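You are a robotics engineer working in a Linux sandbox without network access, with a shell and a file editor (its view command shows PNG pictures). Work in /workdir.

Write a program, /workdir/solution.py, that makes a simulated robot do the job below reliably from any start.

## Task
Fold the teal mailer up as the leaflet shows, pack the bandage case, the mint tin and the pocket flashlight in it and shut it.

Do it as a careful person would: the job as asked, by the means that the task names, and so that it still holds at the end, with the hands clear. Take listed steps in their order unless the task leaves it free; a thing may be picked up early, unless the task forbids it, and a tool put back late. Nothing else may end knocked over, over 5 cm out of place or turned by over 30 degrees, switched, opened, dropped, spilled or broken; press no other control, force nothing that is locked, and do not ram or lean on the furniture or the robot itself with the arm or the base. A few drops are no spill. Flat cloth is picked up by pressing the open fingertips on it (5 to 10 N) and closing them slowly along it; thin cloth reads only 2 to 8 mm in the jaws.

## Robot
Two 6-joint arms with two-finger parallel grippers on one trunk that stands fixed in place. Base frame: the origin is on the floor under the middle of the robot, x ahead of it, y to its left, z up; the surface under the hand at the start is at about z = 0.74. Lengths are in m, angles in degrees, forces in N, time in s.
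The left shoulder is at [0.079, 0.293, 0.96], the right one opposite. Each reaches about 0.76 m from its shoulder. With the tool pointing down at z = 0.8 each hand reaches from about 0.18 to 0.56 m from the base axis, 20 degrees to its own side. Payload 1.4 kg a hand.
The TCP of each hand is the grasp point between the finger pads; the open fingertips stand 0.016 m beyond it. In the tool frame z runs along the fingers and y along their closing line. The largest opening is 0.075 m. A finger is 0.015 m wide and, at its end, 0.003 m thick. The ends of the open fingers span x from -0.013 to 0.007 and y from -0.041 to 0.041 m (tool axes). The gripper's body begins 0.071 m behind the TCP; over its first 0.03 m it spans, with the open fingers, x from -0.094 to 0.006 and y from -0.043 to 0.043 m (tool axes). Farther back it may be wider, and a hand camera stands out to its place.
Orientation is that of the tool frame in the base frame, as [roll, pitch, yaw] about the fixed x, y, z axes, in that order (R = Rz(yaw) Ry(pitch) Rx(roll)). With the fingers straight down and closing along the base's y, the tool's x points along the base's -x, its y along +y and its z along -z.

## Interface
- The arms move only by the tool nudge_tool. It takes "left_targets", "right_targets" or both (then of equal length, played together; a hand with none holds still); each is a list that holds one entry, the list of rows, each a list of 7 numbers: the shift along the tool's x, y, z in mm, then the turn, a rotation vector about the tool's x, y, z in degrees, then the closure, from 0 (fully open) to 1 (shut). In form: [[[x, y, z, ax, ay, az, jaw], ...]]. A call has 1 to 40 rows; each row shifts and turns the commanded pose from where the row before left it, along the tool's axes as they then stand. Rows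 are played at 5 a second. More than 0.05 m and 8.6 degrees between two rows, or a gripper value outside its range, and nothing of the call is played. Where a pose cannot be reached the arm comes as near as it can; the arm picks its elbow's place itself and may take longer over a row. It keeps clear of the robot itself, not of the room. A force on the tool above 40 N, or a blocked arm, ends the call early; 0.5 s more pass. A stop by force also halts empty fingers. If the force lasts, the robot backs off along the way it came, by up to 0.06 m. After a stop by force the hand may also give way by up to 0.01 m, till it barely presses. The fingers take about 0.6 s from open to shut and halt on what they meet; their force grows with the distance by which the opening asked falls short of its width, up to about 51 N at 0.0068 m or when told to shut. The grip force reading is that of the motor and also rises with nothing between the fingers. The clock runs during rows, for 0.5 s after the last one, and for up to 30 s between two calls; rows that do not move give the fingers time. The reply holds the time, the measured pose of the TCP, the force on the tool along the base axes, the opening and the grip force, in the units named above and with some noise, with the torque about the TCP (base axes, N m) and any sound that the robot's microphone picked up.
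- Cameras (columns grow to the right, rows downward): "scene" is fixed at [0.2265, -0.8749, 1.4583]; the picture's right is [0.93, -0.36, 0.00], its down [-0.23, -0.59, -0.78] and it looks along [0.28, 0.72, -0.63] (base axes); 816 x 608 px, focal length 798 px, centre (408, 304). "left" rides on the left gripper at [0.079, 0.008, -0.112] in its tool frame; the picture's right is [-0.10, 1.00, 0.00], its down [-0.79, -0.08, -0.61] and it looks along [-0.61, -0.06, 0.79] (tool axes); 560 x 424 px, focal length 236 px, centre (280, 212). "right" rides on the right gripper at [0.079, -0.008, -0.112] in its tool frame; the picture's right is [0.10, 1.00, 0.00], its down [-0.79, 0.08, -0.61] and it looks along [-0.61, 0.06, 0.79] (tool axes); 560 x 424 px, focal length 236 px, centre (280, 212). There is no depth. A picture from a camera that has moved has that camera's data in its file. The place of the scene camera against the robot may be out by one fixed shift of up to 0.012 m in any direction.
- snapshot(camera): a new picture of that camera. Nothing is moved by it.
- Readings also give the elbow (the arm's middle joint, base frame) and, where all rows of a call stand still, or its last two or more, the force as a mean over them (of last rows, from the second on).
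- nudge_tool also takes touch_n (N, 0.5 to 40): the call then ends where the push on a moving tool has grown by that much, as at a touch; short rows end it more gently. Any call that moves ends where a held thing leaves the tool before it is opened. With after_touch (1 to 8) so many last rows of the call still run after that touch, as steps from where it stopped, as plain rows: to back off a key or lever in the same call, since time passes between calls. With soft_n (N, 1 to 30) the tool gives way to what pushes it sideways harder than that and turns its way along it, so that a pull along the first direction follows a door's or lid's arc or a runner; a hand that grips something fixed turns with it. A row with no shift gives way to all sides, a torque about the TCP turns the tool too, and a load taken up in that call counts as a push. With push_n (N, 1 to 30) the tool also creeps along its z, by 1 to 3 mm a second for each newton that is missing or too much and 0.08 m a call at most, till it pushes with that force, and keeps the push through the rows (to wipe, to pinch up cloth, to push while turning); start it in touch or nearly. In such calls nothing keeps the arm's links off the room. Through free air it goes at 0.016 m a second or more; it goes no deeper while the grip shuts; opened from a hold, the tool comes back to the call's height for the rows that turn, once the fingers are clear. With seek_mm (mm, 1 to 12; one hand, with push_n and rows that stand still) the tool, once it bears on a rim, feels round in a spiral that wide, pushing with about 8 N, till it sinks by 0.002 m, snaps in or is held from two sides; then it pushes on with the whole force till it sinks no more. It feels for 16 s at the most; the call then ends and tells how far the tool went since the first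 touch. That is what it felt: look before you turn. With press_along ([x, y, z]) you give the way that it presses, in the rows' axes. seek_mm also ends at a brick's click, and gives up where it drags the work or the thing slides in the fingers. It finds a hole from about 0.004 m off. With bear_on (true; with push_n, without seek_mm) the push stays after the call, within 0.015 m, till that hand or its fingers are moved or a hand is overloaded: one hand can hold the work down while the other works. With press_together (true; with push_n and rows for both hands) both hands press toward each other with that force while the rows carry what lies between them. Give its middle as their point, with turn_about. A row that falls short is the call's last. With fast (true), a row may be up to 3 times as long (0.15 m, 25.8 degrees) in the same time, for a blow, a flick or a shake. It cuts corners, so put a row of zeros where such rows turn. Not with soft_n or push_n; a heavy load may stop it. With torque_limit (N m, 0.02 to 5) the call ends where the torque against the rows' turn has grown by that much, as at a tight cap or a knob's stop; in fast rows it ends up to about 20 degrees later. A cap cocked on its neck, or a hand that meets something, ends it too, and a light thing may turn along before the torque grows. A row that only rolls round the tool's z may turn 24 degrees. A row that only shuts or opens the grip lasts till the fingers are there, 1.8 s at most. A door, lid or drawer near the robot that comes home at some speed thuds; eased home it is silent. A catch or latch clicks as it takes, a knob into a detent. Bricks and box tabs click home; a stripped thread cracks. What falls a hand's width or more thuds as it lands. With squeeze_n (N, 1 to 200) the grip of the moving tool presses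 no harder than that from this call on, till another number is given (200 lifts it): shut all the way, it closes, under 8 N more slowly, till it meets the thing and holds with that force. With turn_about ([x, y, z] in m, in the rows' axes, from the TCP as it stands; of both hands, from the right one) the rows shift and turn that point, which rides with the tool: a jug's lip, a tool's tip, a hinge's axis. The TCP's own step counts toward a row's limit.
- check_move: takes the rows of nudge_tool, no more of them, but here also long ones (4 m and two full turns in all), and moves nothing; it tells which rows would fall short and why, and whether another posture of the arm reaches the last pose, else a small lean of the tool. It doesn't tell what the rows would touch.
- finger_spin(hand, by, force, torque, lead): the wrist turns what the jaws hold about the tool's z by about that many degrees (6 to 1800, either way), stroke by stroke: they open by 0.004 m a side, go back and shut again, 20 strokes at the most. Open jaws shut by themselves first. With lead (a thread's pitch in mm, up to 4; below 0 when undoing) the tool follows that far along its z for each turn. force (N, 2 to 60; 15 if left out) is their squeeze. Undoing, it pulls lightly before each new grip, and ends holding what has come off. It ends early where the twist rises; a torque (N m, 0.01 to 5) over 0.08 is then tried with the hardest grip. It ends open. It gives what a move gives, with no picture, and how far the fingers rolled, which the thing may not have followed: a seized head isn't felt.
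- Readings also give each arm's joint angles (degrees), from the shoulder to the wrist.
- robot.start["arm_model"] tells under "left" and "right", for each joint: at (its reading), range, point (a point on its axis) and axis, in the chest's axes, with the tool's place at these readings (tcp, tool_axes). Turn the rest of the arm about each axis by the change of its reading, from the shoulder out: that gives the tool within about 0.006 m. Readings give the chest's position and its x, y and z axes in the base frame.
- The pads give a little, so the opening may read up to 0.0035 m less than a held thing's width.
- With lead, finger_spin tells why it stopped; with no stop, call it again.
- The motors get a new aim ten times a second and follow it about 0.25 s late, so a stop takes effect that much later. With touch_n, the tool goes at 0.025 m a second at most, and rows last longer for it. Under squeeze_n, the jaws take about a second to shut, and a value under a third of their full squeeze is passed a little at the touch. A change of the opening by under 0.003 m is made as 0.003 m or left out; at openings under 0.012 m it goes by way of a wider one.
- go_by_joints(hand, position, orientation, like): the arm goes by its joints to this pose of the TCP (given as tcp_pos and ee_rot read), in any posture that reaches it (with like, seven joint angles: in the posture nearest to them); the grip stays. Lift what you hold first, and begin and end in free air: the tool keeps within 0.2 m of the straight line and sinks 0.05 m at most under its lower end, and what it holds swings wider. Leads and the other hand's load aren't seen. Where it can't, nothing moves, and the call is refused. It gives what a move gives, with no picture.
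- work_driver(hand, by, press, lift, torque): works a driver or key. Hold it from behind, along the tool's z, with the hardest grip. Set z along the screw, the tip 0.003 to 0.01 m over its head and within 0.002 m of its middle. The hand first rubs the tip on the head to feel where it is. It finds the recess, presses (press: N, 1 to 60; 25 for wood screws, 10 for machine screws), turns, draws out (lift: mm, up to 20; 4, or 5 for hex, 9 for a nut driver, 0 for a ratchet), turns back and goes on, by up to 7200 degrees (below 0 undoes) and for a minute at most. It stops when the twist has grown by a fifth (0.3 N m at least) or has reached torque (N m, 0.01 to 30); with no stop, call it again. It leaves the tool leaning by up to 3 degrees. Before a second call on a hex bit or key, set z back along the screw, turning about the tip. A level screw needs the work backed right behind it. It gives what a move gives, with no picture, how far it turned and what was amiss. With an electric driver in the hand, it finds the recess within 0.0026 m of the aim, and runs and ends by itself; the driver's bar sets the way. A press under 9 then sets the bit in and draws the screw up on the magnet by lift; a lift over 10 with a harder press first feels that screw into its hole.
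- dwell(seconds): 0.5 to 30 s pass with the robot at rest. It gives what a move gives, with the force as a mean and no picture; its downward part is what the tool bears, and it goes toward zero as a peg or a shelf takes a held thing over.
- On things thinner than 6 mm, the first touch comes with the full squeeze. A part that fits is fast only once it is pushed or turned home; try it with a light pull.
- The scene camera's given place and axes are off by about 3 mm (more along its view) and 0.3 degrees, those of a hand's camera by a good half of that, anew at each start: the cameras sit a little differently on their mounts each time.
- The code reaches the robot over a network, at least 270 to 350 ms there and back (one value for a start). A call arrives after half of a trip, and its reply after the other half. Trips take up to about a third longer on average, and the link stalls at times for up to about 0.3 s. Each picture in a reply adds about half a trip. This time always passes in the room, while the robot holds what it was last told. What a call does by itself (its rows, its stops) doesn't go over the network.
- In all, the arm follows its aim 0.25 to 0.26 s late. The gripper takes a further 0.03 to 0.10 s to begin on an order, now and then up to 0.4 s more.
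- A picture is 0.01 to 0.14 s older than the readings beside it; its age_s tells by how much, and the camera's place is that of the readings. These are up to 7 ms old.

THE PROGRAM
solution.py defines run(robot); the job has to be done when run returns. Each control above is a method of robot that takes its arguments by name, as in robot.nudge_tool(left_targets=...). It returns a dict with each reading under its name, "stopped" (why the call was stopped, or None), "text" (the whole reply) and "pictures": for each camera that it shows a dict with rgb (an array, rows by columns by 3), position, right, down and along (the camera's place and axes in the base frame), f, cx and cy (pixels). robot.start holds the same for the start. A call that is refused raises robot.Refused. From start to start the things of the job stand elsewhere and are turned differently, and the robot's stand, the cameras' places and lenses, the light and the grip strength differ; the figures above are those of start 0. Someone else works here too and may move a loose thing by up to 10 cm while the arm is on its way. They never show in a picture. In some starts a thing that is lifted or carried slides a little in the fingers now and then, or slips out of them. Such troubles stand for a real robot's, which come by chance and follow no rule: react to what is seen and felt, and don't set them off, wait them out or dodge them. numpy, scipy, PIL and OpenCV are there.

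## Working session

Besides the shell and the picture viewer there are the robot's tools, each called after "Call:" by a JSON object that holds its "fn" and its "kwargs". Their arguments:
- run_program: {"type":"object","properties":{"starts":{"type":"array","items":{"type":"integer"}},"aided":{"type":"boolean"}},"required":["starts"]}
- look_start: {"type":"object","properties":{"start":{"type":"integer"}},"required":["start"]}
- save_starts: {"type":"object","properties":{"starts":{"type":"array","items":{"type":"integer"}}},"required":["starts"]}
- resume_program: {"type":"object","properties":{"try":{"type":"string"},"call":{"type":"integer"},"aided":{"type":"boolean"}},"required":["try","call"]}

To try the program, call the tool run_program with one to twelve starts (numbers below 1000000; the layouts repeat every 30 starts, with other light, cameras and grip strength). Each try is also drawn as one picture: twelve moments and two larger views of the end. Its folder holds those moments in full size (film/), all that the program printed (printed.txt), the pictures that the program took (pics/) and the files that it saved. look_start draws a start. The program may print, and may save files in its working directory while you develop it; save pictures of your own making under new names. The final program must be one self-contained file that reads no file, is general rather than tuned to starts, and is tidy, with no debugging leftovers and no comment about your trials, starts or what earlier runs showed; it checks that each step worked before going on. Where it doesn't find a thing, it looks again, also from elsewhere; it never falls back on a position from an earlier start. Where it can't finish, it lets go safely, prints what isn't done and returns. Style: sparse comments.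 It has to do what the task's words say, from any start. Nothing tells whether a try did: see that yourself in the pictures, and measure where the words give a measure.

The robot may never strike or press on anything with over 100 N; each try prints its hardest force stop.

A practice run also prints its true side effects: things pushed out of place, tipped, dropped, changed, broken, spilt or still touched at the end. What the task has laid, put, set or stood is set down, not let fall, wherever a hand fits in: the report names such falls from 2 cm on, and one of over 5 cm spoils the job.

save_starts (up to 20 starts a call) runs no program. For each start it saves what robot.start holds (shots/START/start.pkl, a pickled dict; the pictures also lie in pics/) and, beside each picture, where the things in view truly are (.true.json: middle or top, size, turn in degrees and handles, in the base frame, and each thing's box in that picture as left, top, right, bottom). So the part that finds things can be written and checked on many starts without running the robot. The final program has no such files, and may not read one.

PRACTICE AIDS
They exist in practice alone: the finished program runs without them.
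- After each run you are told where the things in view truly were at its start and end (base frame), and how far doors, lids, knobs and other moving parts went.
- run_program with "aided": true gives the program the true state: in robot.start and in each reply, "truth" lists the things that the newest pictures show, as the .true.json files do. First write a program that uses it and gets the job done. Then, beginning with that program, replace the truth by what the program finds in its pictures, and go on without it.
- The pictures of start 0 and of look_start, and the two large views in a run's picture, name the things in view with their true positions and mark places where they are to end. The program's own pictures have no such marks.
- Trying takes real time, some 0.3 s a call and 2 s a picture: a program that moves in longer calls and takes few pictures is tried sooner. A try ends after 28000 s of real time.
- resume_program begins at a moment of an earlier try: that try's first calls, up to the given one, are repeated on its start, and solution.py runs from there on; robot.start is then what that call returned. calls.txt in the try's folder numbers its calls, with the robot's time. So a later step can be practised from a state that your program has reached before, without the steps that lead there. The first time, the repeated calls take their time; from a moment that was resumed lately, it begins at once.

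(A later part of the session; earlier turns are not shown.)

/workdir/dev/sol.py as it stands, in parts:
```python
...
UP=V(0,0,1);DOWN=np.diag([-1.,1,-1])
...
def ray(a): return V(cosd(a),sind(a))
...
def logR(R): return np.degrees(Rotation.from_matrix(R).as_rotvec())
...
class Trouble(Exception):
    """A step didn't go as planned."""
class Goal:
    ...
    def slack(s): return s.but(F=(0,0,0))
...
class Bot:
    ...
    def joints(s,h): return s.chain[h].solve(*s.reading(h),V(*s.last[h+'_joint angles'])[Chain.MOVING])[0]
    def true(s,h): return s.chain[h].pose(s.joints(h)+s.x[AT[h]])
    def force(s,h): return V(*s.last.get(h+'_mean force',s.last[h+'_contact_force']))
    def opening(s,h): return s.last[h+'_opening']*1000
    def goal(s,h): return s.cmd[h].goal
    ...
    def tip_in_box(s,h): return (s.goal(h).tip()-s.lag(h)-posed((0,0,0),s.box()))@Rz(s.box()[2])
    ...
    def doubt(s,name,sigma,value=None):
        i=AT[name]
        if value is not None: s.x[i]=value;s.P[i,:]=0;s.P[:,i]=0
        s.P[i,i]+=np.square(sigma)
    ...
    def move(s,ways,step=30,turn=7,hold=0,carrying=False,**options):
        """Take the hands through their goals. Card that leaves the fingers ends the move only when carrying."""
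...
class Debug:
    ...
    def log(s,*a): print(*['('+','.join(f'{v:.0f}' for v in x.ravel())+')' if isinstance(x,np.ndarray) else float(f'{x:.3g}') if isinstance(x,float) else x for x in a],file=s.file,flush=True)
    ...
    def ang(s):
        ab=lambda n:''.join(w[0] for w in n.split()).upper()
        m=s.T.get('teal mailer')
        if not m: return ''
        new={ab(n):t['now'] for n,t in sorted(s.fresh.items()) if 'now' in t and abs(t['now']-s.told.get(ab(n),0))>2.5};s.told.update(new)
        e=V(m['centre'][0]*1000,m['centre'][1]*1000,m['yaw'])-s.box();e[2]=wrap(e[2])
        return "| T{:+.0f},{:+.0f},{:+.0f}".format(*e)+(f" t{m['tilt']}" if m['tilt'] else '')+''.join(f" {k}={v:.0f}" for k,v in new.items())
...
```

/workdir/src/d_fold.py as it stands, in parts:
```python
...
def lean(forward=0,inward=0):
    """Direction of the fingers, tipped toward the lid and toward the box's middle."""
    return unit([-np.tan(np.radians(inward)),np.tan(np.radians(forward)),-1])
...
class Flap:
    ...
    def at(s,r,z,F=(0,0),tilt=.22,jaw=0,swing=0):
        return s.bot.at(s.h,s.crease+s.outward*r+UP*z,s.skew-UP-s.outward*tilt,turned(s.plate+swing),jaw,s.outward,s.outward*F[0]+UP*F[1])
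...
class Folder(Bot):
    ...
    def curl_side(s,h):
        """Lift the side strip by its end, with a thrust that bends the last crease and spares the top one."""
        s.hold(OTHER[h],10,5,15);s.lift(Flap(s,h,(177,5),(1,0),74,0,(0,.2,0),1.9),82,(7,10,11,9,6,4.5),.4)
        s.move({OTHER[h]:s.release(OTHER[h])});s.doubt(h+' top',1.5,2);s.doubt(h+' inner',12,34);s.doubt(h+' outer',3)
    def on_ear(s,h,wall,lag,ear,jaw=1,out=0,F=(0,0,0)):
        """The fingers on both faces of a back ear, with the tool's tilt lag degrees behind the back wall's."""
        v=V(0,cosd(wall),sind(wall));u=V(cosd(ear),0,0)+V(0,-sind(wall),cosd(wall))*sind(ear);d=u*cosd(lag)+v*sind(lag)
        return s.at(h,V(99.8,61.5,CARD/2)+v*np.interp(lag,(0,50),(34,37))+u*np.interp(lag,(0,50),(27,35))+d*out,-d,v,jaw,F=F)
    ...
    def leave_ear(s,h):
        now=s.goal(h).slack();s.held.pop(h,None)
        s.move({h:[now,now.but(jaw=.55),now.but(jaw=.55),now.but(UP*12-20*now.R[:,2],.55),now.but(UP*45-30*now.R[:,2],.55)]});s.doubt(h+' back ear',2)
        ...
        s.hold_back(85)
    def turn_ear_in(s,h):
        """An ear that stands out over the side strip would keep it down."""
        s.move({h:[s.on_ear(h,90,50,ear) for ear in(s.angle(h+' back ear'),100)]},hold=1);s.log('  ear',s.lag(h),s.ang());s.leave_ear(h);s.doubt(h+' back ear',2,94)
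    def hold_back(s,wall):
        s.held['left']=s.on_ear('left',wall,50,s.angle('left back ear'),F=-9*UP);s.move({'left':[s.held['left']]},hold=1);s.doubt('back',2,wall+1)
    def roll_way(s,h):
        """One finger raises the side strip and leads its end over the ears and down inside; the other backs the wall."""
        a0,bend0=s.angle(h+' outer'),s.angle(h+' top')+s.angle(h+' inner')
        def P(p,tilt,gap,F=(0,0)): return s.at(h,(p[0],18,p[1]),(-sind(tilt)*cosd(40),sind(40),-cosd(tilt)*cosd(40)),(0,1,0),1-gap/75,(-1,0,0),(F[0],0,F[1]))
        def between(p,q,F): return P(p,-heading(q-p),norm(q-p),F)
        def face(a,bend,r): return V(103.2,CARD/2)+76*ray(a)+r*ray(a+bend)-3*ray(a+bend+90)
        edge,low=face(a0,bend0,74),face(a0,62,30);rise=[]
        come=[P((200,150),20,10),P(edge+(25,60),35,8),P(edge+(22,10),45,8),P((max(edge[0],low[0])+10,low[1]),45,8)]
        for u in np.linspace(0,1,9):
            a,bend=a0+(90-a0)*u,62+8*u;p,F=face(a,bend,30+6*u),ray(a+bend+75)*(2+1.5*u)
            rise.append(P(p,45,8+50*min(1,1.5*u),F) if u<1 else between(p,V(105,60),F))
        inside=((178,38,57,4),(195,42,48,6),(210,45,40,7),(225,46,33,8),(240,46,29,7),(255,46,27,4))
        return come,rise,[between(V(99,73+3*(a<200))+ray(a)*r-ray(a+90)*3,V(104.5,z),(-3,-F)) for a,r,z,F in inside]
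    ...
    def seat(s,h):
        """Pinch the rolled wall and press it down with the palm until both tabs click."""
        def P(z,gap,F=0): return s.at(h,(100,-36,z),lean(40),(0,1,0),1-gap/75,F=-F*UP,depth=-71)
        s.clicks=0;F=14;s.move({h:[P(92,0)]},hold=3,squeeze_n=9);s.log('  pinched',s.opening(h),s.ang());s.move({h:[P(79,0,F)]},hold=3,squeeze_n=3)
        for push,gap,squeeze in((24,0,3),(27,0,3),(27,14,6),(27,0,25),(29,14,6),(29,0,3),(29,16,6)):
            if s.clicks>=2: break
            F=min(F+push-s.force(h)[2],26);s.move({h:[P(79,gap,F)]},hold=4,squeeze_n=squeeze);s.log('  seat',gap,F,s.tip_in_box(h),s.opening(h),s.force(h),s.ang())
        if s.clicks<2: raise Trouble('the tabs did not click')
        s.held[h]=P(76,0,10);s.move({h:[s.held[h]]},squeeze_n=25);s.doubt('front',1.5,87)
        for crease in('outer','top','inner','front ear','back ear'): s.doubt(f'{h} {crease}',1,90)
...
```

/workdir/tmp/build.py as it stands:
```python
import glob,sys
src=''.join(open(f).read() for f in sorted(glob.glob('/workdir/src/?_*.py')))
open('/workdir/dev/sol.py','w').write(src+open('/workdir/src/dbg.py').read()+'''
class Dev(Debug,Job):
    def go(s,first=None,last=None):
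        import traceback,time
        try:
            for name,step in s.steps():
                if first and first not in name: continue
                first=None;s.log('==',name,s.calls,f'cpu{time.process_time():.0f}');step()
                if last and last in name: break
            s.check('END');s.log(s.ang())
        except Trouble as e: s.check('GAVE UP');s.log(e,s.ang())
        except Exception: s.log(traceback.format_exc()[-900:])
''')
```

Call:
{"fn": "resume_program", "kwargs": {"try": "087_start34", "call": 236, "aided": true}}

```text
start 34: the program crashed; ended at 523 s after 59 calls; force stops 0; side effects: welcome box right side is still touched; welcome box right inner is still touched; welcome box left front ear is still touched; welcome box right roll is still touched; picture: runs/090_start34/film.png
truly, at the start (base frame, m): teal mailer middle [0.481, 0.141, 0.741], turned -36.0 degrees; bandage case middle [0.294, 0.435, 0.748], turned 87.0 degrees; teal mailer inside top [0.484, 0.145, 0.743], turned -36.0 degrees; mint tin middle [0.379, 0.452, 0.748], turned 98.0 degrees; pocket flashlight middle [0.297, -0.439, 0.748], turned 20.0 degrees; teal mailer left front ear middle [0.322, 0.139, 0.741], turned to -0.0 degrees (shut 90.0, open 0.0); teal mailer front wall middle [0.425, 0.063, 0.741], turned to 0.0 degrees (shut 90.0, open 0.0); teal mailer right front ear middle [0.528, -0.011, 0.741], turned to -0.0 degrees (shut 90.0, open 0.0); teal mailer left outer wall middle [0.369, 0.223, 0.741], turned to 0.0 degrees (shut 90.0, open 0.0); teal mailer left wall top middle [0.338, 0.246, 0.741], turned to 0.0 degrees (shut 90.0, open 0.0); mail time stamp middle [0.35, 0.94, 0.83], turned 180.0 degrees; teal mailer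 left inner wall middle [0.307, 0.268, 0.741], turned to 0.0 degrees (shut 90.0, open 0.0); teal mailer right outer wall middle [0.594, 0.06, 0.741], turned to 0.0 degrees (shut 90.0, open 0.0); teal mailer left back ear middle [0.434, 0.294, 0.741], turned to 0.0 degrees (shut 90.0, open 0.0); teal mailer right wall top middle [0.625, 0.037, 0.741], turned to 0.0 degrees (shut 90.0, open 0.0); teal mailer back wall middle [0.539, 0.22, 0.741], turned to -0.0 degrees (shut 90.0, open 0.0)
truly, at the end (base frame, m): teal mailer middle [0.405, 0.03, 0.741], turned -87.0 degrees; bandage case middle [0.294, 0.435, 0.748], turned 87.0 degrees; pocket flashlight middle [0.354, -0.443, 0.748], turned -28.0 degrees; teal mailer right inner wall middle [0.41, -0.067, 0.777], turned to 88.9 degrees (shut 90.0, open 0.0); teal mailer right outer wall middle [0.41, -0.073, 0.777], turned to 90.3 degrees (shut 90.0, open 0.0); teal mailer left back ear middle [0.435, 0.135, 0.777], turned to 82.5 degrees (shut 90.0, open 0.0); teal mailer right wall top middle [0.41, -0.069, 0.812], turned to 91.5 degrees (shut 90.0, open 0.0); teal mailer right front ear middle [0.377, -0.072, 0.775], turned to 89.9 degrees (shut 90.0, open 0.0); teal mailer left outer wall middle [0.398, 0.169, 0.744], turned to 3.5 degrees (shut 90.0, open 0.0); teal mailer left front ear middle [0.364, 0.138, 0.775], turned to 68.1 degrees (shut 90.0, open 0.0); teal mailer left wall top middle [0.396, 0.207, 0.746], turned to 1.2 degrees (shut 90.0, open 0.0); teal mailer left inner wall middle [0.395, 0.219, 0.78], turned to 71.5 degrees (shut 90.0, open 0.0); teal mailer back wall middle [0.468, 0.033, 0.777], turned to 88.1 degrees (shut 90.0, open 0.0); teal mailer left lid wing middle [0.466, 0.152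, 0.873], turned to -1.4 degrees (shut 90.0, open 0.0); teal mailer right lid wing middle [0.478, -0.085, 0.873], turned to 0.3 degrees (shut 90.0, open 0.0); teal mailer front wall middle [0.344, 0.027, 0.777], turned to 91.1 degrees (shut 90.0, open 0.0)
truly, parts that move: teal mailer left front ear turns from 90 (shut) to 0 (open) degrees: -0 at the start, -76 to 163.5 on the way, 68.1 at the end; teal mailer front wall turns from 90 (shut) to 0 (open) degrees: 0 at the start, 0 to 161 on the way, 91.1 at the end; teal mailer right front ear turns from 90 (shut) to 0 (open) degrees: -0 at the start, -76 to 167.3 on the way, 89.9 at the end; teal mailer left outer wall turns from 90 (shut) to 0 (open) degrees: 0 at the start, 0 to 17.1 on the way, 3.5 at the end; teal mailer left wall top turns from 90 (shut) to 0 (open) degrees: 0 at the start, -0.1 to 10.3 on the way, 1.2 at the end; teal mailer left inner wall turns from 90 (shut) to 0 (open) degrees: 0 at the start, 0 to 133.4 on the way, 71.5 at the end; teal mailer right outer wall turns from 90 (shut) to 0 (open) degrees: 0 at the start, 0 to 90.4 on the way, 90.3 at the end; teal mailer left back ear turns from 90 (shut) to 0 (open) degrees: 0 at the start, 0 to 172 on the way, 82.5 at the end
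Traceback (most recent call last):
  File "solution.py", line 5, in run
    s.roll_side('right');s.hold_back(90);s.check('rolled');s.seat('right');s.turn_ear_in('left');s.check('right');s.roll_side('left');s.seat('left');return
                                                                                                                                      ~~~~~~^^^^^^^^
  File "/workdir/dev/sol.py", line 577, in seat
    if s.clicks<2: raise Trouble('the tabs did not click')
                   ^^^^^^^^^^^^^^^^^^^^^^^^^^^^^^^^^^^^^^^
sol.Trouble: the tabs did not click
```

```bash
cd /workdir && tmp/lg '' | cut -c1-200 | head -70
```

```text
look 239 glance 0.0% (405,21,-91) back=84 | T+0,+10,+2 BW=85
  follow (186,20,48) (3,-2,-4) 17.9 | T-1,+10,+2 RBE=94 RIW=64 ROW=12 RWT=8
  follow (178,16,60) (1,2,1) 26.4 | T-2,+11,+1 LBE=79 ROW=20
  follow (144,16,90) (4,2,-3) 46.0 | T-3,+11,-0 RIW=76 ROW=36 RWT=10
  follow (129,17,94) (1,1,1) 54.7 | T-3,+11,-0 RIW=79 ROW=44
  follow (88,16,96) (2,2,1) 57.8 | T-3,+11,-0 ROW=69
  follow (70,16,90) (1,2,3) 47.3 | T-3,+11,-0 RFE=89 RIW=74 ROW=88
  follow (54,6,58) (3,12,10) 50.3 | T-3,+11,-0 RIW=109
  follow (54,7,59) (3,11,9) 50.5 | T-3,+11,-0
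  follow (58,15,61) (-1,3,7) 50.5 | T-1,+10,+1
  follow (62,20,43) (2,-2,-1) 41.2 | T+1,+10,+2 BW=88 LLW=-3 RBE=90 RIW=131 RWT=8
  follow (75,19,33) (9,-1,-3) 29.8 | T+0,+10,+2 RIW=139 RWT=14
  follow (77,19,32) (7,-1,-3) 29.6 | T+0,+10,+2
  follow (79,19,31) (5,-1,-2) 26.4 | T+0,+10,+2 RIW=137 RWT=20
  in (-1,-5,-2) 26.4 | T+0,+10,+2
CK 254 rolled 449s
  pinched 21.3 | T+1,+10,+3 RIW=132 RWT=32
  seat 0 18.6 (97,-36,84) 12.9 (-4,-0,24) | T+1,+10,+3 RIW=123 RWT=53
  seat 0 22.1 (99,-38,82) 8.6 (-3,-2,26) | T+1,+10,+3 LBE=77 RIW=117 RWT=63
  seat 14 23.1 (98,-39,80) 13.7 (-2,1,25) | T+1,+10,+3 RIW=106 RWT=70
  seat 0 24.7 (99,-39,78) 8.7 (-3,-1,27) | T+1,+10,+3 RIW=110
  seat 14 26 (98,-40,77) 13.9 (-2,1,27) | T+1,+10,+3
  seat 0 26 (99,-40,78) 9.3 (-2,0,26) | T+1,+10,+3 RIW=104 RWT=76
EXTRA 263 heard click, click
  seat 16 26 (97,-39,77) 16.3 (-1,1,26) | T+0,+9,+3 RIW=89 RWT=91
  ear (4,-3,5) | T+0,+9,+3 LBE=99
CK 266 right 474s
look 269 glance 0.0% (405,22,-91) front=90 back=89 lbe=94 rbe=90 ro=90 rt=90 ri=90 | T+0,+8,+3
  follow (-182,15,46) (-7,3,-1) 17.5 | T+0,+8,+3 LBE=94 LIW=73 LOW=13 LWT=8
  follow (-176,18,62) (-3,0,-1) 26.8 | T+0,+8,+3 LOW=17
  follow (-140,11,87) (-8,7,-0) 45.6 | T+0,+8,+3 LIW=88 LOW=9
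  follow (-131,17,91) (1,1,3) 54.5 | T+0,+8,+3
  follow (-87,8,86) (-3,10,11) 57.6 | T+0,+8,+3 LIW=133 LWT=10
  follow (-85,16,93) (-4,2,4) 57.6 | T+1,+8,+3
  follow (-68,21,90) (-2,-3,3) 47.7 | T+1,+8,+3 LIW=72 LOW=4 LWT=1
  follow (-60,-20,37) (2,38,31) 50.5 | T+0,+8,+4
  follow (-51,16,60) (-6,2,8) 50.5 | T+0,+8,+4
  follow (-53,16,60) (-5,2,8) 50.5 | T+0,+8,+4
  follow (-63,8,32) (-1,10,11) 41.6 | T+0,+8,+4
  follow (-61,9,33) (-3,9,10) 41.6 | T+0,+8,+4
  follow (-61,9,33) (-3,9,10) 41.6 | T+0,+8,+4
  follow (-69,28,39) (-15,-10,-10) 22.6 | T+0,+8,+4 LBE=109
  follow (-77,22,32) (-7,-4,-2) 19.8 | T+0,+8,+4 LBE=95
  follow (-79,22,31) (-5,-4,-2) 19.8 | T+0,+8,+4
  in (-4,5,-2) 19.8 | T+0,+8,+4
  pinched 2.5 | T+1,+8,+3 LBE=89 LFE=83
  seat 0 20.6 (-97,-31,81) 3.0 (-0,1,21) | T+1,+7,+3
  seat 0 26 (-99,-31,78) 3.0 (1,1,23) | T+1,+7,+3
  seat 14 26 (-102,-29,75) 14.3 (3,1,20) | T+1,+7,+3 LFE=71
  seat 0 26 (-99,-29,76) 2.7 (4,1,20) | T+0,+8,+4 LFE=80
  seat 14 26 (-102,-29,74) 13.7 (5,1,19) | T+0,+8,+4 LFE=72
  seat 0 26 (-102,-29,74) 6.3 (6,1,18) | T+0,+8,+4 LBE=82 LFE=75
  seat 16 26 (-103,-30,73) 16.5 (5,1,18) | T+0,+8,+4 LFE=68
```

```bash
cd /workdir && cat > dev/x1.py <<'E'
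from sol import *
def seat(s,h,steps):
    def P(z,gap,F=0): return s.at(h,(100,-36,z),lean(40),(0,1,0),1-gap/75,F=-F*UP,depth=-71)
    s.clicks=0;s.move({h:[P(92,0)]},hold=3,squeeze_n=20);s.log('  pinched',s.opening(h),s.ang())
    for F,gap,squeeze in steps:
        if s.clicks>=2: break
        try: s.move({h:[P(79,gap,F)]},hold=4,squeeze_n=squeeze)
        except Trouble as e: s.log(e)
        m=s.fresh;s.log('  seat',gap,F,s.tip_in_box(h),s.opening(h),s.force(h),s.cmd[h].q-s.joints(h),logR(s.true(h)[1]@s.goal(h).R.T),[m[k]['now'] for k in m if k.startswith(h) and('inner' in k or 'top' in k) and 'now' in m[k]],s.ang())
E
PRE="import x1;x1.seat(s,'right',[(14,0,20),(20,0,3),(26,0,3),(30,0,3),(33,0,3),(36,0,3),(36,14,6)]);s.held['right']=s.goal('right').but(F=-10*UP);s.move({'right':[s.held['right']]});s.turn_ear_in('left');s.check('right');s.roll_side('left');return" tmp/rs 090_start34 254 'close the sides' 'close the sides'
python3 - <<'E'
p='/workdir/src/d_fold.py';t=open(p).read()
t=t.replace("edge,low=face(a0,bend0,74),face(a0,62,30);rise=[]","edge,low=face(a0,bend0,74),face(a0,72,16);rise=[]")
t=t.replace("a,bend=a0+(90-a0)*u,62+8*u;p,F=face(a,bend,30+6*u),ray(a+bend+75)*(2+1.5*u)","a=a0+(90-a0)*u;p,F=face(a,72,16+20*u*u),ray(a+140)*(3+.5*u)")
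open(p,'w').write(t)
E
python3 tmp/build.py
```

```text
(no output)
```

Call:
{"fn": "resume_program", "kwargs": {"try": "090_start34", "call": 254, "aided": true}}

```text
start 34: the program crashed; ended at 478 s after 15 calls; force stops 1, the hardest at 40 N; side effects: welcome box right side is still touched; welcome box right inner is still touched; welcome box right roll is still touched; picture: runs/091_start34/film.png
truly, at the start (base frame, m): teal mailer middle [0.481, 0.141, 0.741], turned -36.0 degrees; bandage case middle [0.294, 0.435, 0.748], turned 87.0 degrees; teal mailer inside top [0.484, 0.145, 0.743], turned -36.0 degrees; mint tin middle [0.379, 0.452, 0.748], turned 98.0 degrees; pocket flashlight middle [0.297, -0.439, 0.748], turned 20.0 degrees; teal mailer left front ear middle [0.322, 0.139, 0.741], turned to -0.0 degrees (shut 90.0, open 0.0); teal mailer front wall middle [0.425, 0.063, 0.741], turned to 0.0 degrees (shut 90.0, open 0.0); teal mailer right front ear middle [0.528, -0.011, 0.741], turned to -0.0 degrees (shut 90.0, open 0.0); teal mailer left outer wall middle [0.369, 0.223, 0.741], turned to 0.0 degrees (shut 90.0, open 0.0); teal mailer left wall top middle [0.338, 0.246, 0.741], turned to 0.0 degrees (shut 90.0, open 0.0); mail time stamp middle [0.35, 0.94, 0.83], turned 180.0 degrees; teal mailer left inner wall middle [0.307, 0.268, 0.741], turned to 0.0 degrees (shut 90.0, open 0.0); teal mailer right outer wall middle [0.594, 0.06, 0.741], turned to 0.0 degrees (shut 90.0, open 0.0); teal mailer left back ear middle [0.434, 0.294, 0.741], turned to 0.0 degrees (shut 90.0, open 0.0); teal mailer right wall top middle [0.625, 0.037, 0.741], turned to 0.0 degrees (shut 90.0, open 0.0); teal mailer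 back wall middle [0.539, 0.22, 0.741], turned to -0.0 degrees (shut 90.0, open 0.0)
truly, at the end (base frame, m): teal mailer middle [0.411, 0.031, 0.742], turned -89.0 degrees; bandage case middle [0.294, 0.435, 0.748], turned 87.0 degrees; mint tin middle [0.379, 0.452, 0.748], turned 98.0 degrees; pocket flashlight middle [0.354, -0.443, 0.748], turned -28.0 degrees; teal mailer right outer wall middle [0.413, -0.073, 0.777], turned to 89.9 degrees (shut 90.0, open 0.0); teal mailer right inner wall middle [0.413, -0.064, 0.781], turned to 114.1 degrees (shut 90.0, open 0.0); teal mailer right back ear middle [0.451, -0.069, 0.78], turned to 89.6 degrees (shut 90.0, open 0.0); teal mailer right wall top middle [0.413, -0.07, 0.815], turned to 60.6 degrees (shut 90.0, open 0.0); teal mailer right front ear middle [0.376, -0.07, 0.778], turned to 89.6 degrees (shut 90.0, open 0.0); teal mailer left inner wall middle [0.408, 0.238, 0.764], turned to 40.2 degrees (shut 90.0, open 0.0); teal mailer back wall middle [0.477, 0.032, 0.777], turned to 82.3 degrees (shut 90.0, open 0.0); teal mailer right lid wing middle [0.493, -0.087, 0.872], turned to 0.3 degrees (shut 90.0, open 0.0); teal mailer front wall middle [0.347, 0.03, 0.777], turned to 85.4 degrees (shut 90.0, open 0.0); teal mailer left wall top middle [0.409, 0.208, 0.742], turned to -0.1 degrees (shut 90.0, open 0.0); teal mailer lid middle [0.491, 0.032, 0.872], turned to -1.1 degrees (shut 90.0, open 0.0); teal mailer left lid wing middle [0.49, 0.15, 0.872], turned to -1.4 degrees (shut 90.0, open 0.0)
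truly, parts that move: teal mailer left front ear turns from 90 (shut) to 0 (open) degrees: -0 at the start, -0 to 86.2 on the way, 86.2 at the end; teal mailer front wall turns from 90 (shut) to 0 (open) degrees: 0 at the start, 0 to 86.8 on the way, 85.4 at the end; teal mailer right front ear turns from 90 (shut) to 0 (open) degrees: -0 at the start, -0 to 90.3 on the way, 89.6 at the end; teal mailer left outer wall turns from 90 (shut) to 0 (open) degrees: 0 at the start, -0.1 to 0.1 on the way, -0 at the end; teal mailer left wall top turns from 90 (shut) to 0 (open) degrees: 0 at the start, -0.1 to 0 on the way, -0.1 at the end; teal mailer left inner wall turns from 90 (shut) to 0 (open) degrees: 0 at the start, 0 to 40.5 on the way, 40.2 at the end; teal mailer right outer wall turns from 90 (shut) to 0 (open) degrees: 0 at the start, 0 to 90.4 on the way, 89.9 at the end; teal mailer left back ear turns from 90 (shut) to 0 (open) degrees: 0 at the start, 0 to 100.4 on the way, 94.2 at the end
Traceback (most recent call last):
  File "solution.py", line 5, in run
    import x1;x1.seat(s,'right',[(14,0,20),(20,0,3),(26,0,3),(30,0,3),(33,0,3),(36,0,3),(36,14,6)]);s.held['right']=s.goal('right').but(F=-10*UP);s.move({'right':[s.held['right']]});s.turn_ear_in('left');s.check('right');s.roll_side('left');return
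                                                                                                                                                                                                                             ~~~~~~~~~~~^^^^^^^^
  File "/workdir/dev/sol.py", line 566, in roll_side
    s.move({h:[s.goal(h).but(UP*50)]+s.roll_way(h)[0][:2]},step=40);s.glance(h);come,rise,inside=s.roll_way(h)
                                                                    ~~~~~~~~^^^
  File "/workdir/dev/sol.py", line 655, in glance
    if s.held and norm((s.box()-before)*V(1,1,2))>30: raise Trouble('the box has moved')
                                                      ^^^^^^^^^^^^^^^^^^^^^^^^^^^^^^^^^^
sol.Trouble: the box has moved
```

```bash
cd /workdir && tmp/lg '' | cut -c1-200 | head -70
```

```text
  pinched 17.9 | T+1,+10,+2 RIW=130 RWT=37
STOP 256 row 5 (right hand): the force on the tool passed its limit at 40
stopped in row 5 (right hand): the force on the tool passed its limit at 40 N (the readings are from after the stop); the commanded pose is now the measured one
  seat 0 14 (98,24,22) 8.4 (1,0,0) (0,0,0,0,0,0) (0,0,0) [121.5, 58.0] | T+3,+10,+2 RIW=122 RWT=58
  seat 0 20 (99,-38,82) 8.4 (-0,-0,26) (-0,1,-0,-1,1,0) (0,0,1) [121.1, 58.5] | T+3,+11,+3
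  seat 0 26 (100,-40,77) 8.4 (0,1,29) (-0,-0,-0,-1,1,-0) (-0,1,1) [120.7, 58.8] | T+3,+10,+3
  seat 0 30 (100,-41,76) 8.4 (-1,1,32) (-0,-0,-0,-1,1,0) (-0,1,1) [120.4, 59.1] | T+3,+10,+3
  seat 0 33 (100,-41,76) 8.4 (-1,1,35) (-0,-0,-0,-1,1,0) (-0,1,1) [120.1, 59.5] | T+3,+10,+3
STOP 261 row 5 (right hand): the arm was blocked; the commanded pose is n
stopped in row 5 (right hand): the arm was blocked; the commanded pose is now the measured one
  seat 0 36 (97,23,21) 8.4 (-1,0,37) (0,0,0,0,0,0) (0,0,0) [119.9, 59.7] | T+3,+10,+3
STOP 262 row 12 (right hand): the arm was blocked; the commanded pose is 
stopped in row 12 (right hand): the arm was blocked; the commanded pose is now the measured one
  seat 14 36 (94,24,20) 14.3 (-1,1,39) (0,0,0,0,0,0) (0,0,0) [105.1, 70.1] | T+3,+10,+3 RIW=105 RWT=70
  ear (-16,1,-14) | T+7,+10,+1 t4 BW=83 LBE=100
STOP 265 row 3 (right hand): the held thing left the tool; the commanded 
CK 266 right 474s
  searched 0.0836 0.0446 (443,15,-98)
look 269 glance 4.5% (443,15,-98) back=89 lbe=94 | T-32,+16,+9 RIW=114 RWT=61
```

```bash
cd /workdir && sed -i 's/hold=3,squeeze_n=20)/hold=3,squeeze_n=9)/' dev/x1.py && PRE="import x1;x1.seat(s,'right',[(14,0,9),(18,0,9),(8,14,20),(8,9,20),(16,9,20),(22,9,20),(26,9,20),(26,14,20),(26,9,20),(26,14,20)]);s.held['right']=s.goal('right').but(F=-10*UP);s.move({'right':[s.held['right']]});s.turn_ear_in('left');s.check('right');s.roll_side('left');return" tmp/rs 090_start34 254 'close the sides' 'close the sides'
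```

```text
(no output)
```

Call:
{"fn": "resume_program", "kwargs": {"try": "090_start34", "call": 254, "aided": true}}

```text
start 34: the program crashed; ended at 493 s after 22 calls; force stops 0; side effects: welcome box right side is still touched; welcome box left inner is still touched; welcome box right roll is still touched; picture: runs/092_start34/film.png
truly, at the start (base frame, m): teal mailer middle [0.481, 0.141, 0.741], turned -36.0 degrees; bandage case middle [0.294, 0.435, 0.748], turned 87.0 degrees; teal mailer inside top [0.484, 0.145, 0.743], turned -36.0 degrees; mint tin middle [0.379, 0.452, 0.748], turned 98.0 degrees; pocket flashlight middle [0.297, -0.439, 0.748], turned 20.0 degrees; teal mailer left front ear middle [0.322, 0.139, 0.741], turned to -0.0 degrees (shut 90.0, open 0.0); teal mailer front wall middle [0.425, 0.063, 0.741], turned to 0.0 degrees (shut 90.0, open 0.0); teal mailer right front ear middle [0.528, -0.011, 0.741], turned to -0.0 degrees (shut 90.0, open 0.0); teal mailer left outer wall middle [0.369, 0.223, 0.741], turned to 0.0 degrees (shut 90.0, open 0.0); teal mailer left wall top middle [0.338, 0.246, 0.741], turned to 0.0 degrees (shut 90.0, open 0.0); mail time stamp middle [0.35, 0.94, 0.83], turned 180.0 degrees; teal mailer left inner wall middle [0.307, 0.268, 0.741], turned to 0.0 degrees (shut 90.0, open 0.0); teal mailer right outer wall middle [0.594, 0.06, 0.741], turned to 0.0 degrees (shut 90.0, open 0.0); teal mailer left back ear middle [0.434, 0.294, 0.741], turned to 0.0 degrees (shut 90.0, open 0.0); teal mailer right wall top middle [0.625, 0.037, 0.741], turned to 0.0 degrees (shut 90.0, open 0.0); teal mailer back wall middle [0.539, 0.22, 0.741], turned to -0.0 degrees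 (shut 90.0, open 0.0)
truly, at the end (base frame, m): teal mailer middle [0.412, 0.022, 0.741], turned -90.0 degrees; bandage case middle [0.294, 0.435, 0.748], turned 87.0 degrees; mint tin middle [0.379, 0.452, 0.748], turned 98.0 degrees; pocket flashlight middle [0.354, -0.443, 0.748], turned -28.0 degrees; teal mailer right outer wall middle [0.413, -0.081, 0.777], turned to 90.3 degrees (shut 90.0, open 0.0); teal mailer left inner wall middle [0.41, 0.216, 0.789], turned to 50.7 degrees (shut 90.0, open 0.0); teal mailer right wall top middle [0.413, -0.078, 0.812], turned to 91.0 degrees (shut 90.0, open 0.0); teal mailer right front ear middle [0.378, -0.078, 0.777], turned to 89.9 degrees (shut 90.0, open 0.0); teal mailer left wall top middle [0.41, 0.198, 0.756], turned to 3.8 degrees (shut 90.0, open 0.0); teal mailer left outer wall middle [0.411, 0.16, 0.748], turned to 11.0 degrees (shut 90.0, open 0.0); teal mailer left back ear middle [0.446, 0.12, 0.777], turned to 94.1 degrees (shut 90.0, open 0.0); teal mailer back wall middle [0.475, 0.022, 0.777], turned to 87.5 degrees (shut 90.0, open 0.0); teal mailer left lid wing middle [0.48, 0.141, 0.872], turned to -1.4 degrees (shut 90.0, open 0.0); teal mailer right lid wing middle [0.481, -0.096, 0.873], turned to 0.3 degrees (shut 90.0, open 0.0); teal mailer front wall middle [0.349, 0.021, 0.777], turned to 88.0 degrees (shut 90.0, open 0.0); teal mailer left front ear middle [0.376, 0.123, 0.777], turned to 86.2 degrees (shut 90.0, open 0.0)
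truly, parts that move: teal mailer left front ear turns from 90 (shut) to 0 (open) degrees: -0 at the start, -0 to 86.2 on the way, 86.2 at the end; teal mailer front wall turns from 90 (shut) to 0 (open) degrees: 0 at the start, 0 to 88 on the way, 88 at the end; teal mailer right front ear turns from 90 (shut) to 0 (open) degrees: -0 at the start, -0 to 90.1 on the way, 89.9 at the end; teal mailer left outer wall turns from 90 (shut) to 0 (open) degrees: 0 at the start, -1.8 to 12.2 on the way, 11 at the end; teal mailer left wall top turns from 90 (shut) to 0 (open) degrees: 0 at the start, -0.1 to 3.8 on the way, 3.8 at the end; teal mailer left inner wall turns from 90 (shut) to 0 (open) degrees: 0 at the start, 0 to 50.7 on the way, 50.7 at the end; teal mailer right outer wall turns from 90 (shut) to 0 (open) degrees: 0 at the start, 0 to 90.4 on the way, 90.3 at the end; teal mailer left back ear turns from 90 (shut) to 0 (open) degrees: 0 at the start, 0 to 100.2 on the way, 94.1 at the end
Traceback (most recent call last):
  File "solution.py", line 5, in run
    import x1;x1.seat(s,'right',[(14,0,9),(18,0,9),(8,14,20),(8,9,20),(16,9,20),(22,9,20),(26,9,20),(26,14,20),(26,9,20),(26,14,20)]);s.held['right']=s.goal('right').but(F=-10*UP);s.move({'right':[s.held['right']]});s.turn_ear_in('left');s.check('right');s.roll_side('left');return
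                                                                                                                                                                                                                                                               ~~~~~~~~~~~^^^^^^^^
  File "/workdir/dev/sol.py", line 568, in roll_side
    for i in range(0,9,3): s.follow(h,rise[i:i+3],step=12,tolerance=12);s.peek(h,'scene')
                           ~~~~~~~~^^^^^^^^^^^^^^^^^^^^^^^^^^^^^^^^^^^^
  File "/workdir/dev/sol.py", line 449, in follow
    if norm(lag)>22: raise Trouble('the card is stuck')
                     ^^^^^^^^^^^^^^^^^^^^^^^^^^^^^^^^^^
sol.Trouble: the card is stuck
```

```bash
cd /workdir && tmp/lg '' | cut -c1-200 | head -70
```

```text
  pinched 21.3 | T+1,+10,+3 RIW=132 RWT=32
  seat 0 14 (98,-36,84) 9.1 (-3,-1,19) (-0,1,1,-1,-0,0) (-0,-0,1) [121.2, 58.2] | T+1,+10,+3 RIW=121 RWT=58
  seat 0 18 (98,-36,83) 8.9 (-3,-0,23) (-0,1,1,-1,-0,0) (-1,0,0) [118.8, 60.8] | T+1,+10,+3 RWT=61
  seat 14 8 (97,-34,85) 13.1 (-3,-1,13) (-0,1,1,-0,-1,1) (-0,-1,0) [109.7, 66.6] | T+1,+9,+3 LBE=76 RIW=110 RWT=67
STOP 259 row 5 (right hand): the held thing left the tool; the commanded 
  seat 9 8 (98,-32,85) 9.1 (-1,1,16) (0,1,0,0,-0,0) (0,-1,0) [115.9, 63.9] | T+2,+10,+3 RIW=116 RWT=64
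  seat 9 16 (98,-34,83) 9.1 (0,0,21) (-0,0,0,0,0,0) (0,-1,0) [114.4, 65.4] | T+2,+10,+3
  seat 9 22 (100,-36,80) 9.1 (-1,0,25) (-0,0,-0,0,0,0) (0,-0,0) [111.5, 68.5] | T+2,+10,+3 RIW=112 RWT=68
  seat 9 26 (100,-38,76) 9.1 (1,2,26) (-0,-0,-0,0,0,0) (-0,0,0) [109.6, 70.5] | T+2,+10,+3
  seat 14 26 (99,-37,76) 14.1 (0,3,27) (-0,-0,-0,0,1,-0) (0,0,0) [109.0, 69.8] | T+2,+9,+4
  seat 9 26 (101,-38,76) 8.6 (-1,0,27) (-0,-0,-0,0,0,1) (-0,0,1) [105.6, 74.7] | T+2,+9,+4 RIW=106 RWT=75
EXTRA 266 heard click, click
  seat 14 26 (100,-37,76) 13.5 (0,1,26) (-0,-0,-0,1,0,-0) (0,0,0) [90.1, 90.1] | T+2,+9,+4 RIW=90 RWT=90
  ear (-9,2,-11) | T+6,+7,+2 t4 LBE=100
CK 269 right 481s
look 272 glance 0.1% (405,21,-91) lbe=94 | T+6,+6,+2 t1
  follow (-177,62,64) (-6,-44,-33) 17.9 | T+9,+2,-0 t1 LBE=94 LIW=48 LOW=12 LWT=4
  follow (-177,54,56) (-6,-36,-25) 17.9 | T+7,+1,+1 LIW=51
  follow (-177,54,56) (-6,-36,-25) 17.9 | T+7,+1,+1
```

```bash
cd /workdir && python3 - <<'E'
p='/workdir/src/d_fold.py';t=open(p).read()
a=t.index("    def turn_ear_in(s,h):");b=t.index("    def hold_back(s,wall):")
t=t[:a]+'''    def turn_ear_in(s,h):
        """Let go of the ear and nudge it inward: one that stands out over the side strip would keep that down."""
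        loose=s.goal(h).but(jaw=.8);s.move({h:[loose,loose,loose.slack()]+[s.on_ear(h,89,50,ear,.8) for ear in(112,112,94)]});s.log('  ear',s.lag(h),s.ang())
        s.leave_ear(h);s.doubt(h+' back ear',2,94)
'''+t[b:]
open(p,'w').write(t)
E
sed -i "s/s.opening(h),s.force(h),s.cmd/s.opening(h),s.last[h+'_gripper_force'],s.force(h),s.cmd/" dev/x1.py
PRE="import x1;x1.seat(s,'right',[(14,0,9),(18,0,9),(8,14,20),(8,9,20),(22,9,20),(26,9,20),(29,9,20),(31,9,20),(33,9,20),(33,9,20),(30,14,20),(26,9,20),(26,14,20)]);s.held['right']=s.at('right',(100,-36,76),lean(40),(0,1,0),1,F=-10*UP,depth=-71);s.move({'right':[s.held['right']]},squeeze_n=25);s.turn_ear_in('left');s.check('right');s.roll_side('left');return" tmp/rs 090_start34 254 'close the sides' 'close the sides'
```

```text
(no output)
```

Call:
{"fn": "resume_program", "kwargs": {"try": "090_start34", "call": 254, "aided": true}}

```text
start 34: the program ran to its end; ended at 504 s after 31 calls; force stops 0; side effects: welcome box left front ear is still touched; welcome box right side is still touched; welcome box right inner is still touched; welcome box right roll is still touched; picture: runs/093_start34/film.png
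truly, at the start (base frame, m): teal mailer middle [0.481, 0.141, 0.741], turned -36.0 degrees; bandage case middle [0.294, 0.435, 0.748], turned 87.0 degrees; teal mailer inside top [0.484, 0.145, 0.743], turned -36.0 degrees; mint tin middle [0.379, 0.452, 0.748], turned 98.0 degrees; pocket flashlight middle [0.297, -0.439, 0.748], turned 20.0 degrees; teal mailer left front ear middle [0.322, 0.139, 0.741], turned to -0.0 degrees (shut 90.0, open 0.0); teal mailer front wall middle [0.425, 0.063, 0.741], turned to 0.0 degrees (shut 90.0, open 0.0); teal mailer right front ear middle [0.528, -0.011, 0.741], turned to -0.0 degrees (shut 90.0, open 0.0); teal mailer left outer wall middle [0.369, 0.223, 0.741], turned to 0.0 degrees (shut 90.0, open 0.0); teal mailer left wall top middle [0.338, 0.246, 0.741], turned to 0.0 degrees (shut 90.0, open 0.0); mail time stamp middle [0.35, 0.94, 0.83], turned 180.0 degrees; teal mailer left inner wall middle [0.307, 0.268, 0.741], turned to 0.0 degrees (shut 90.0, open 0.0); teal mailer right outer wall middle [0.594, 0.06, 0.741], turned to 0.0 degrees (shut 90.0, open 0.0); teal mailer left back ear middle [0.434, 0.294, 0.741], turned to 0.0 degrees (shut 90.0, open 0.0); teal mailer right wall top middle [0.625, 0.037, 0.741], turned to 0.0 degrees (shut 90.0, open 0.0); teal mailer back wall middle [0.539, 0.22, 0.741], turned to -0.0 degrees (shut 90.0, open 0.0)
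truly, at the end (base frame, m): teal mailer middle [0.405, 0.031, 0.741], turned -87.0 degrees; bandage case middle [0.294, 0.435, 0.748], turned 87.0 degrees; pocket flashlight middle [0.354, -0.443, 0.748], turned -28.0 degrees; teal mailer right outer wall middle [0.41, -0.072, 0.777], turned to 89.9 degrees (shut 90.0, open 0.0); teal mailer right inner wall middle [0.41, -0.066, 0.779], turned to 100.1 degrees (shut 90.0, open 0.0); teal mailer left back ear middle [0.435, 0.13, 0.777], turned to 94.2 degrees (shut 90.0, open 0.0); teal mailer right back ear middle [0.445, -0.067, 0.777], turned to 89.6 degrees (shut 90.0, open 0.0); teal mailer right wall top middle [0.41, -0.069, 0.813], turned to 80.2 degrees (shut 90.0, open 0.0); teal mailer right front ear middle [0.376, -0.071, 0.776], turned to 89.6 degrees (shut 90.0, open 0.0); teal mailer left front ear middle [0.366, 0.133, 0.776], turned to 81.7 degrees (shut 90.0, open 0.0); teal mailer left outer wall middle [0.398, 0.17, 0.742], turned to 0.0 degrees (shut 90.0, open 0.0); teal mailer left wall top middle [0.397, 0.209, 0.742], turned to 1.4 degrees (shut 90.0, open 0.0); teal mailer left inner wall middle [0.396, 0.222, 0.775], turned to 71.6 degrees (shut 90.0, open 0.0); teal mailer back wall middle [0.468, 0.034, 0.777], turned to 88.1 degrees (shut 90.0, open 0.0); teal mailer left lid wing middle [0.467, 0.153, 0.873], turned to -1.5 degrees (shut 90.0, open 0.0); teal mailer right lid wing middle [0.478, -0.084, 0.873], turned to 0.3 degrees (shut 90.0, open 0.0)
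truly, parts that move: teal mailer left front ear turns from 90 (shut) to 0 (open) degrees: -0 at the start, -0 to 87.6 on the way, 81.7 at the end; teal mailer front wall turns from 90 (shut) to 0 (open) degrees: 0 at the start, 0 to 88.2 on the way, 88.2 at the end; teal mailer right front ear turns from 90 (shut) to 0 (open) degrees: -0 at the start, -0 to 90.1 on the way, 89.6 at the end; teal mailer left outer wall turns from 90 (shut) to 0 (open) degrees: 0 at the start, 0 to 11.2 on the way, 0 at the end; teal mailer left wall top turns from 90 (shut) to 0 (open) degrees: 0 at the start, -0.1 to 11 on the way, 1.4 at the end; teal mailer left inner wall turns from 90 (shut) to 0 (open) degrees: 0 at the start, 0 to 134.4 on the way, 71.6 at the end; teal mailer right outer wall turns from 90 (shut) to 0 (open) degrees: 0 at the start, 0 to 90.4 on the way, 89.9 at the end; teal mailer left back ear turns from 90 (shut) to 0 (open) degrees: 0 at the start, 0 to 105.3 on the way, 94.2 at the end
```

```bash
cd /workdir && tmp/lg '' | cut -c1-200 | head -70
```

```text
  pinched 21.3 | T+1,+10,+3 RIW=132 RWT=32
  seat 0 14 (97,-36,84) 9.1 8.5 (-3,-1,19) (-0,1,1,-1,-0,0) (-1,-0,0) [121.6, 57.7] | T+1,+10,+3 RIW=122 RWT=58
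  seat 0 18 (98,-36,83) 8.9 6.9 (-2,0,23) (-0,1,1,-1,-0,0) (-1,-0,1) [119.2, 60.4] | T+1,+10,+3 RWT=60
  seat 14 8 (97,-35,85) 13.1 0.6 (-3,-0,13) (-1,1,1,-1,-1,0) (-0,-1,0) [110.3, 66.2] | T+1,+9,+3 LBE=76 RIW=110 RWT=66
  seat 9 8 (97,-35,84) 9.3 15.0 (-3,-2,14) (-0,1,0,-0,-1,0) (-1,-1,0) [110.8, 69.2] | T+1,+10,+3 RWT=69
  seat 9 22 (99,-38,80) 9.3 7.4 (-2,0,23) (-0,0,0,-1,-1,1) (-1,-0,1) [100.5, 79.7] | T+0,+10,+3 BW=90 RIW=100 RWT=80
EXTRA 261 heard click, click
  seat 9 26 (100,-40,78) 9.3 7.4 (-2,0,26) (-1,-0,-0,-1,-0,1) (-1,0,1) [100.2, 80.1] | T+0,+10,+3
  ear (2,1,2) | T+0,+10,+4 LBE=96
CK 264 right 472s
look 267 glance 0.0% (404,22,-91) back=87 lbe=94 | T+1,+9,+4
  follow (-178,17,36) (-5,1,-5) 17.5 | T+2,+9,+4 LIW=84 LOW=11 LWT=10
  follow (-169,16,50) (-6,2,-3) 27.0 | T+2,+9,+4 LIW=94 LOW=6
  follow (-140,9,75) (-10,9,-0) 45.8 | T+2,+9,+4 LIW=106 LOW=11
  follow (-145,14,75) (-5,4,0) 45.8 | T+2,+9,+3 LIW=92 LOW=2 LWT=5
  follow (-137,17,80) (3,1,5) 54.7 | T+2,+9,+3
  follow (-88,8,85) (-4,10,8) 58.0 | T+2,+9,+3 LIW=134 LOW=5 LWT=10
  follow (-88,18,94) (-4,-0,0) 58.0 | T+2,+9,+3 LIW=131
  follow (-68,17,87) (-2,1,4) 47.9 | T+2,+9,+4 LIW=72 LOW=0 LWT=1
  follow (-59,-19,38) (1,37,30) 50.9 | T+2,+9,+4
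  follow (-51,15,60) (-7,3,8) 50.9 | T+2,+9,+4
  follow (-52,15,60) (-6,3,8) 50.9 | T+1,+9,+4
  follow (-64,9,32) (-0,9,11) 40.9 | T+1,+9,+4
  follow (-61,10,33) (-3,8,10) 40.9 | T+1,+9,+4
  follow (-62,11,33) (-3,7,10) 40.9 | T+1,+9,+4
  follow (-68,29,40) (-16,-11,-10) 24.9 | T+1,+9,+4 LBE=105
  follow (-79,22,32) (-5,-4,-2) 21.9 | T+1,+9,+4 LBE=94 LFE=83
  follow (-80,21,31) (-4,-3,-2) 22.0 | T+1,+9,+4
  in (-3,4,-2) 22.0 | T+1,+9,+4
```

```bash
cd /workdir && python3 - <<'E'
p='/workdir/src/d_fold.py';t=open(p).read()
t=t.replace("edge,low=face(a0,bend0,74),face(a0,72,16);rise=[]","edge,low=face(a0,bend0,74),face(a0,58,23);rise=[]")
t=t.replace("a=a0+(90-a0)*u;p,F=face(a,72,16+20*u*u),ray(a+140)*(3+.5*u)","a,bend=a0+(90-a0)*u,58+12*u;p,F=face(a,bend,23+13*u),ray(a+bend+70)*(2+1.5*u)")
t=t.replace("(0,.2,0),1.9),82,(7,10,11,9,6,4.5),.4)","(0,.2,0),1.9),58,(7,10,11,9,6,4.5),.4)")
t=t.replace("s.doubt(h+' inner',12,34)","s.doubt(h+' inner',10,27)")
t=t.replace("(240,46,29,7),(255,46,27,4))","(240,46,29,8),(255,46,26,7))")
a=t.index("        s.clicks=0;F=14;");b=t.index("        if s.clicks<2: raise")
t=t[:a]+'''        s.clicks=0;s.move({h:[P(92,0)]},hold=3,squeeze_n=9)
        for F in(14,19,24):
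            s.move({h:[P(79,0,F)]},hold=3);s.log('  pinched',F,s.tip_in_box(h),s.opening(h),s.force(h),s.ang())
            if s.opening(h)<10: break
        if not 6<s.opening(h)<12: raise Trouble('the side is not rolled in')
        for gap in(9.5,9.9,9.1,10.4,0,9.5,0):
            s.move({h:[P(79,14,8)]},hold=2,squeeze_n=25);s.move({h:[P(79,gap,8)]},hold=2);s.log('  gap',gap,s.opening(h),s.ang())
            s.move({h:[P(79,gap,24)]},hold=2);s.log('  press',s.opening(h),s.force(h),s.ang());s.move({h:[P(79,14,26)]},hold=4);s.log('  open',s.tip_in_box(h),s.opening(h),s.force(h),s.ang())
            if s.clicks>=2: break
'''+t[b:]
open(p,'w').write(t)
E
tmp/rs 087_start34 180 'curl the left' 'close the sides'
```

```text
(no output)
```

Call:
{"fn": "resume_program", "kwargs": {"try": "087_start34", "call": 180, "aided": true}}

```text
start 34: the program ran to its end; ended at 469 s after 87 calls; force stops 0; side effects: welcome box right side is still touched; welcome box right inner is still touched; welcome box left inner is still touched; welcome box right roll is still touched; picture: runs/094_start34/film.png
truly, at the start (base frame, m): teal mailer middle [0.481, 0.141, 0.741], turned -36.0 degrees; bandage case middle [0.294, 0.435, 0.748], turned 87.0 degrees; teal mailer inside top [0.484, 0.145, 0.743], turned -36.0 degrees; mint tin middle [0.379, 0.452, 0.748], turned 98.0 degrees; pocket flashlight middle [0.297, -0.439, 0.748], turned 20.0 degrees; teal mailer left front ear middle [0.322, 0.139, 0.741], turned to -0.0 degrees (shut 90.0, open 0.0); teal mailer front wall middle [0.425, 0.063, 0.741], turned to 0.0 degrees (shut 90.0, open 0.0); teal mailer right front ear middle [0.528, -0.011, 0.741], turned to -0.0 degrees (shut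 90.0, open 0.0); teal mailer left outer wall middle [0.369, 0.223, 0.741], turned to 0.0 degrees (shut 90.0, open 0.0); teal mailer left wall top middle [0.338, 0.246, 0.741], turned to 0.0 degrees (shut 90.0, open 0.0); mail time stamp middle [0.35, 0.94, 0.83], turned 180.0 degrees; teal mailer left inner wall middle [0.307, 0.268, 0.741], turned to 0.0 degrees (shut 90.0, open 0.0); teal mailer right outer wall middle [0.594, 0.06, 0.741], turned to 0.0 degrees (shut 90.0, open 0.0); teal mailer left back ear middle [0.434, 0.294, 0.741], turned to 0.0 degrees (shut 90.0, open 0.0); teal mailer right wall top middle [0.625, 0.037, 0.741], turned to 0.0 degrees (shut 90.0, open 0.0); teal mailer back wall middle [0.539, 0.22, 0.741], turned to -0.0 degrees (shut 90.0, open 0.0)
truly, at the end (base frame, m): teal mailer middle [0.259, -0.152, 0.865], turned -66.0 degrees; bandage case middle [0.294, 0.435, 0.748], turned 87.0 degrees; mint tin middle [0.379, 0.452, 0.748], turned 98.0 degrees; pocket flashlight middle [0.354, -0.443, 0.748], turned -28.0 degrees; teal mailer right outer wall middle [0.325, -0.227, 0.909], turned to 89.4 degrees (shut 90.0, open 0.0); teal mailer right inner wall middle [0.322, -0.216, 0.908], turned to 98.8 degrees (shut 90.0, open 0.0); teal mailer right front ear middle [0.301, -0.226, 0.938], turned to 89.5 degrees (shut 90.0, open 0.0); teal mailer right wall top middle [0.348, -0.208, 0.929], turned to 73.8 degrees (shut 90.0, open 0.0); teal mailer back wall middle [0.323, -0.131, 0.833], turned to 82.9 degrees (shut 90.0, open 0.0); teal mailer front wall middle [0.243, -0.14, 0.936], turned to 84.4 degrees (shut 90.0, open 0.0); teal mailer right lid wing middle [0.443, -0.192, 0.904], turned to 0.3 degrees (shut 90.0, open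 0.0); teal mailer lid middle [0.396, -0.087, 0.876], turned to -1.0 degrees (shut 90.0, open 0.0); teal mailer left back ear middle [0.266, -0.039, 0.831], turned to 78.5 degrees (shut 90.0, open 0.0); teal mailer tuck flap middle [0.466, -0.045, 0.917], turned to -0.0 degrees (shut 90.0, open 0.0); teal mailer left outer wall middle [0.204, -0.028, 0.833], turned to 2.3 degrees (shut 90.0, open 0.0); teal mailer left lid wing middle [0.349, 0.018, 0.848], turned to -1.3 degrees (shut 90.0, open 0.0)
truly, parts that move: teal mailer left front ear turns from 90 (shut) to 0 (open) degrees: -0 at the start, -76 to 163.5 on the way, 70 at the end; teal mailer front wall turns from 90 (shut) to 0 (open) degrees: 0 at the start, 0 to 161 on the way, 84.4 at the end; teal mailer right front ear turns from 90 (shut) to 0 (open) degrees: -0 at the start, -76 to 167.3 on the way, 89.5 at the end; teal mailer left outer wall turns from 90 (shut) to 0 (open) degrees: 0 at the start, -0.4 to 2.3 on the way, 2.3 at the end; teal mailer left wall top turns from 90 (shut) to 0 (open) degrees: 0 at the start, -0.6 to 10.2 on the way, -0.6 at the end; teal mailer left inner wall turns from 90 (shut) to 0 (open) degrees: 0 at the start, 0 to 51.1 on the way, 22 at the end; teal mailer right outer wall turns from 90 (shut) to 0 (open) degrees: 0 at the start, 0 to 91.4 on the way, 89.4 at the end; teal mailer left back ear turns from 90 (shut) to 0 (open) degrees: 0 at the start, 0 to 172 on the way, 78.5 at the end
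```

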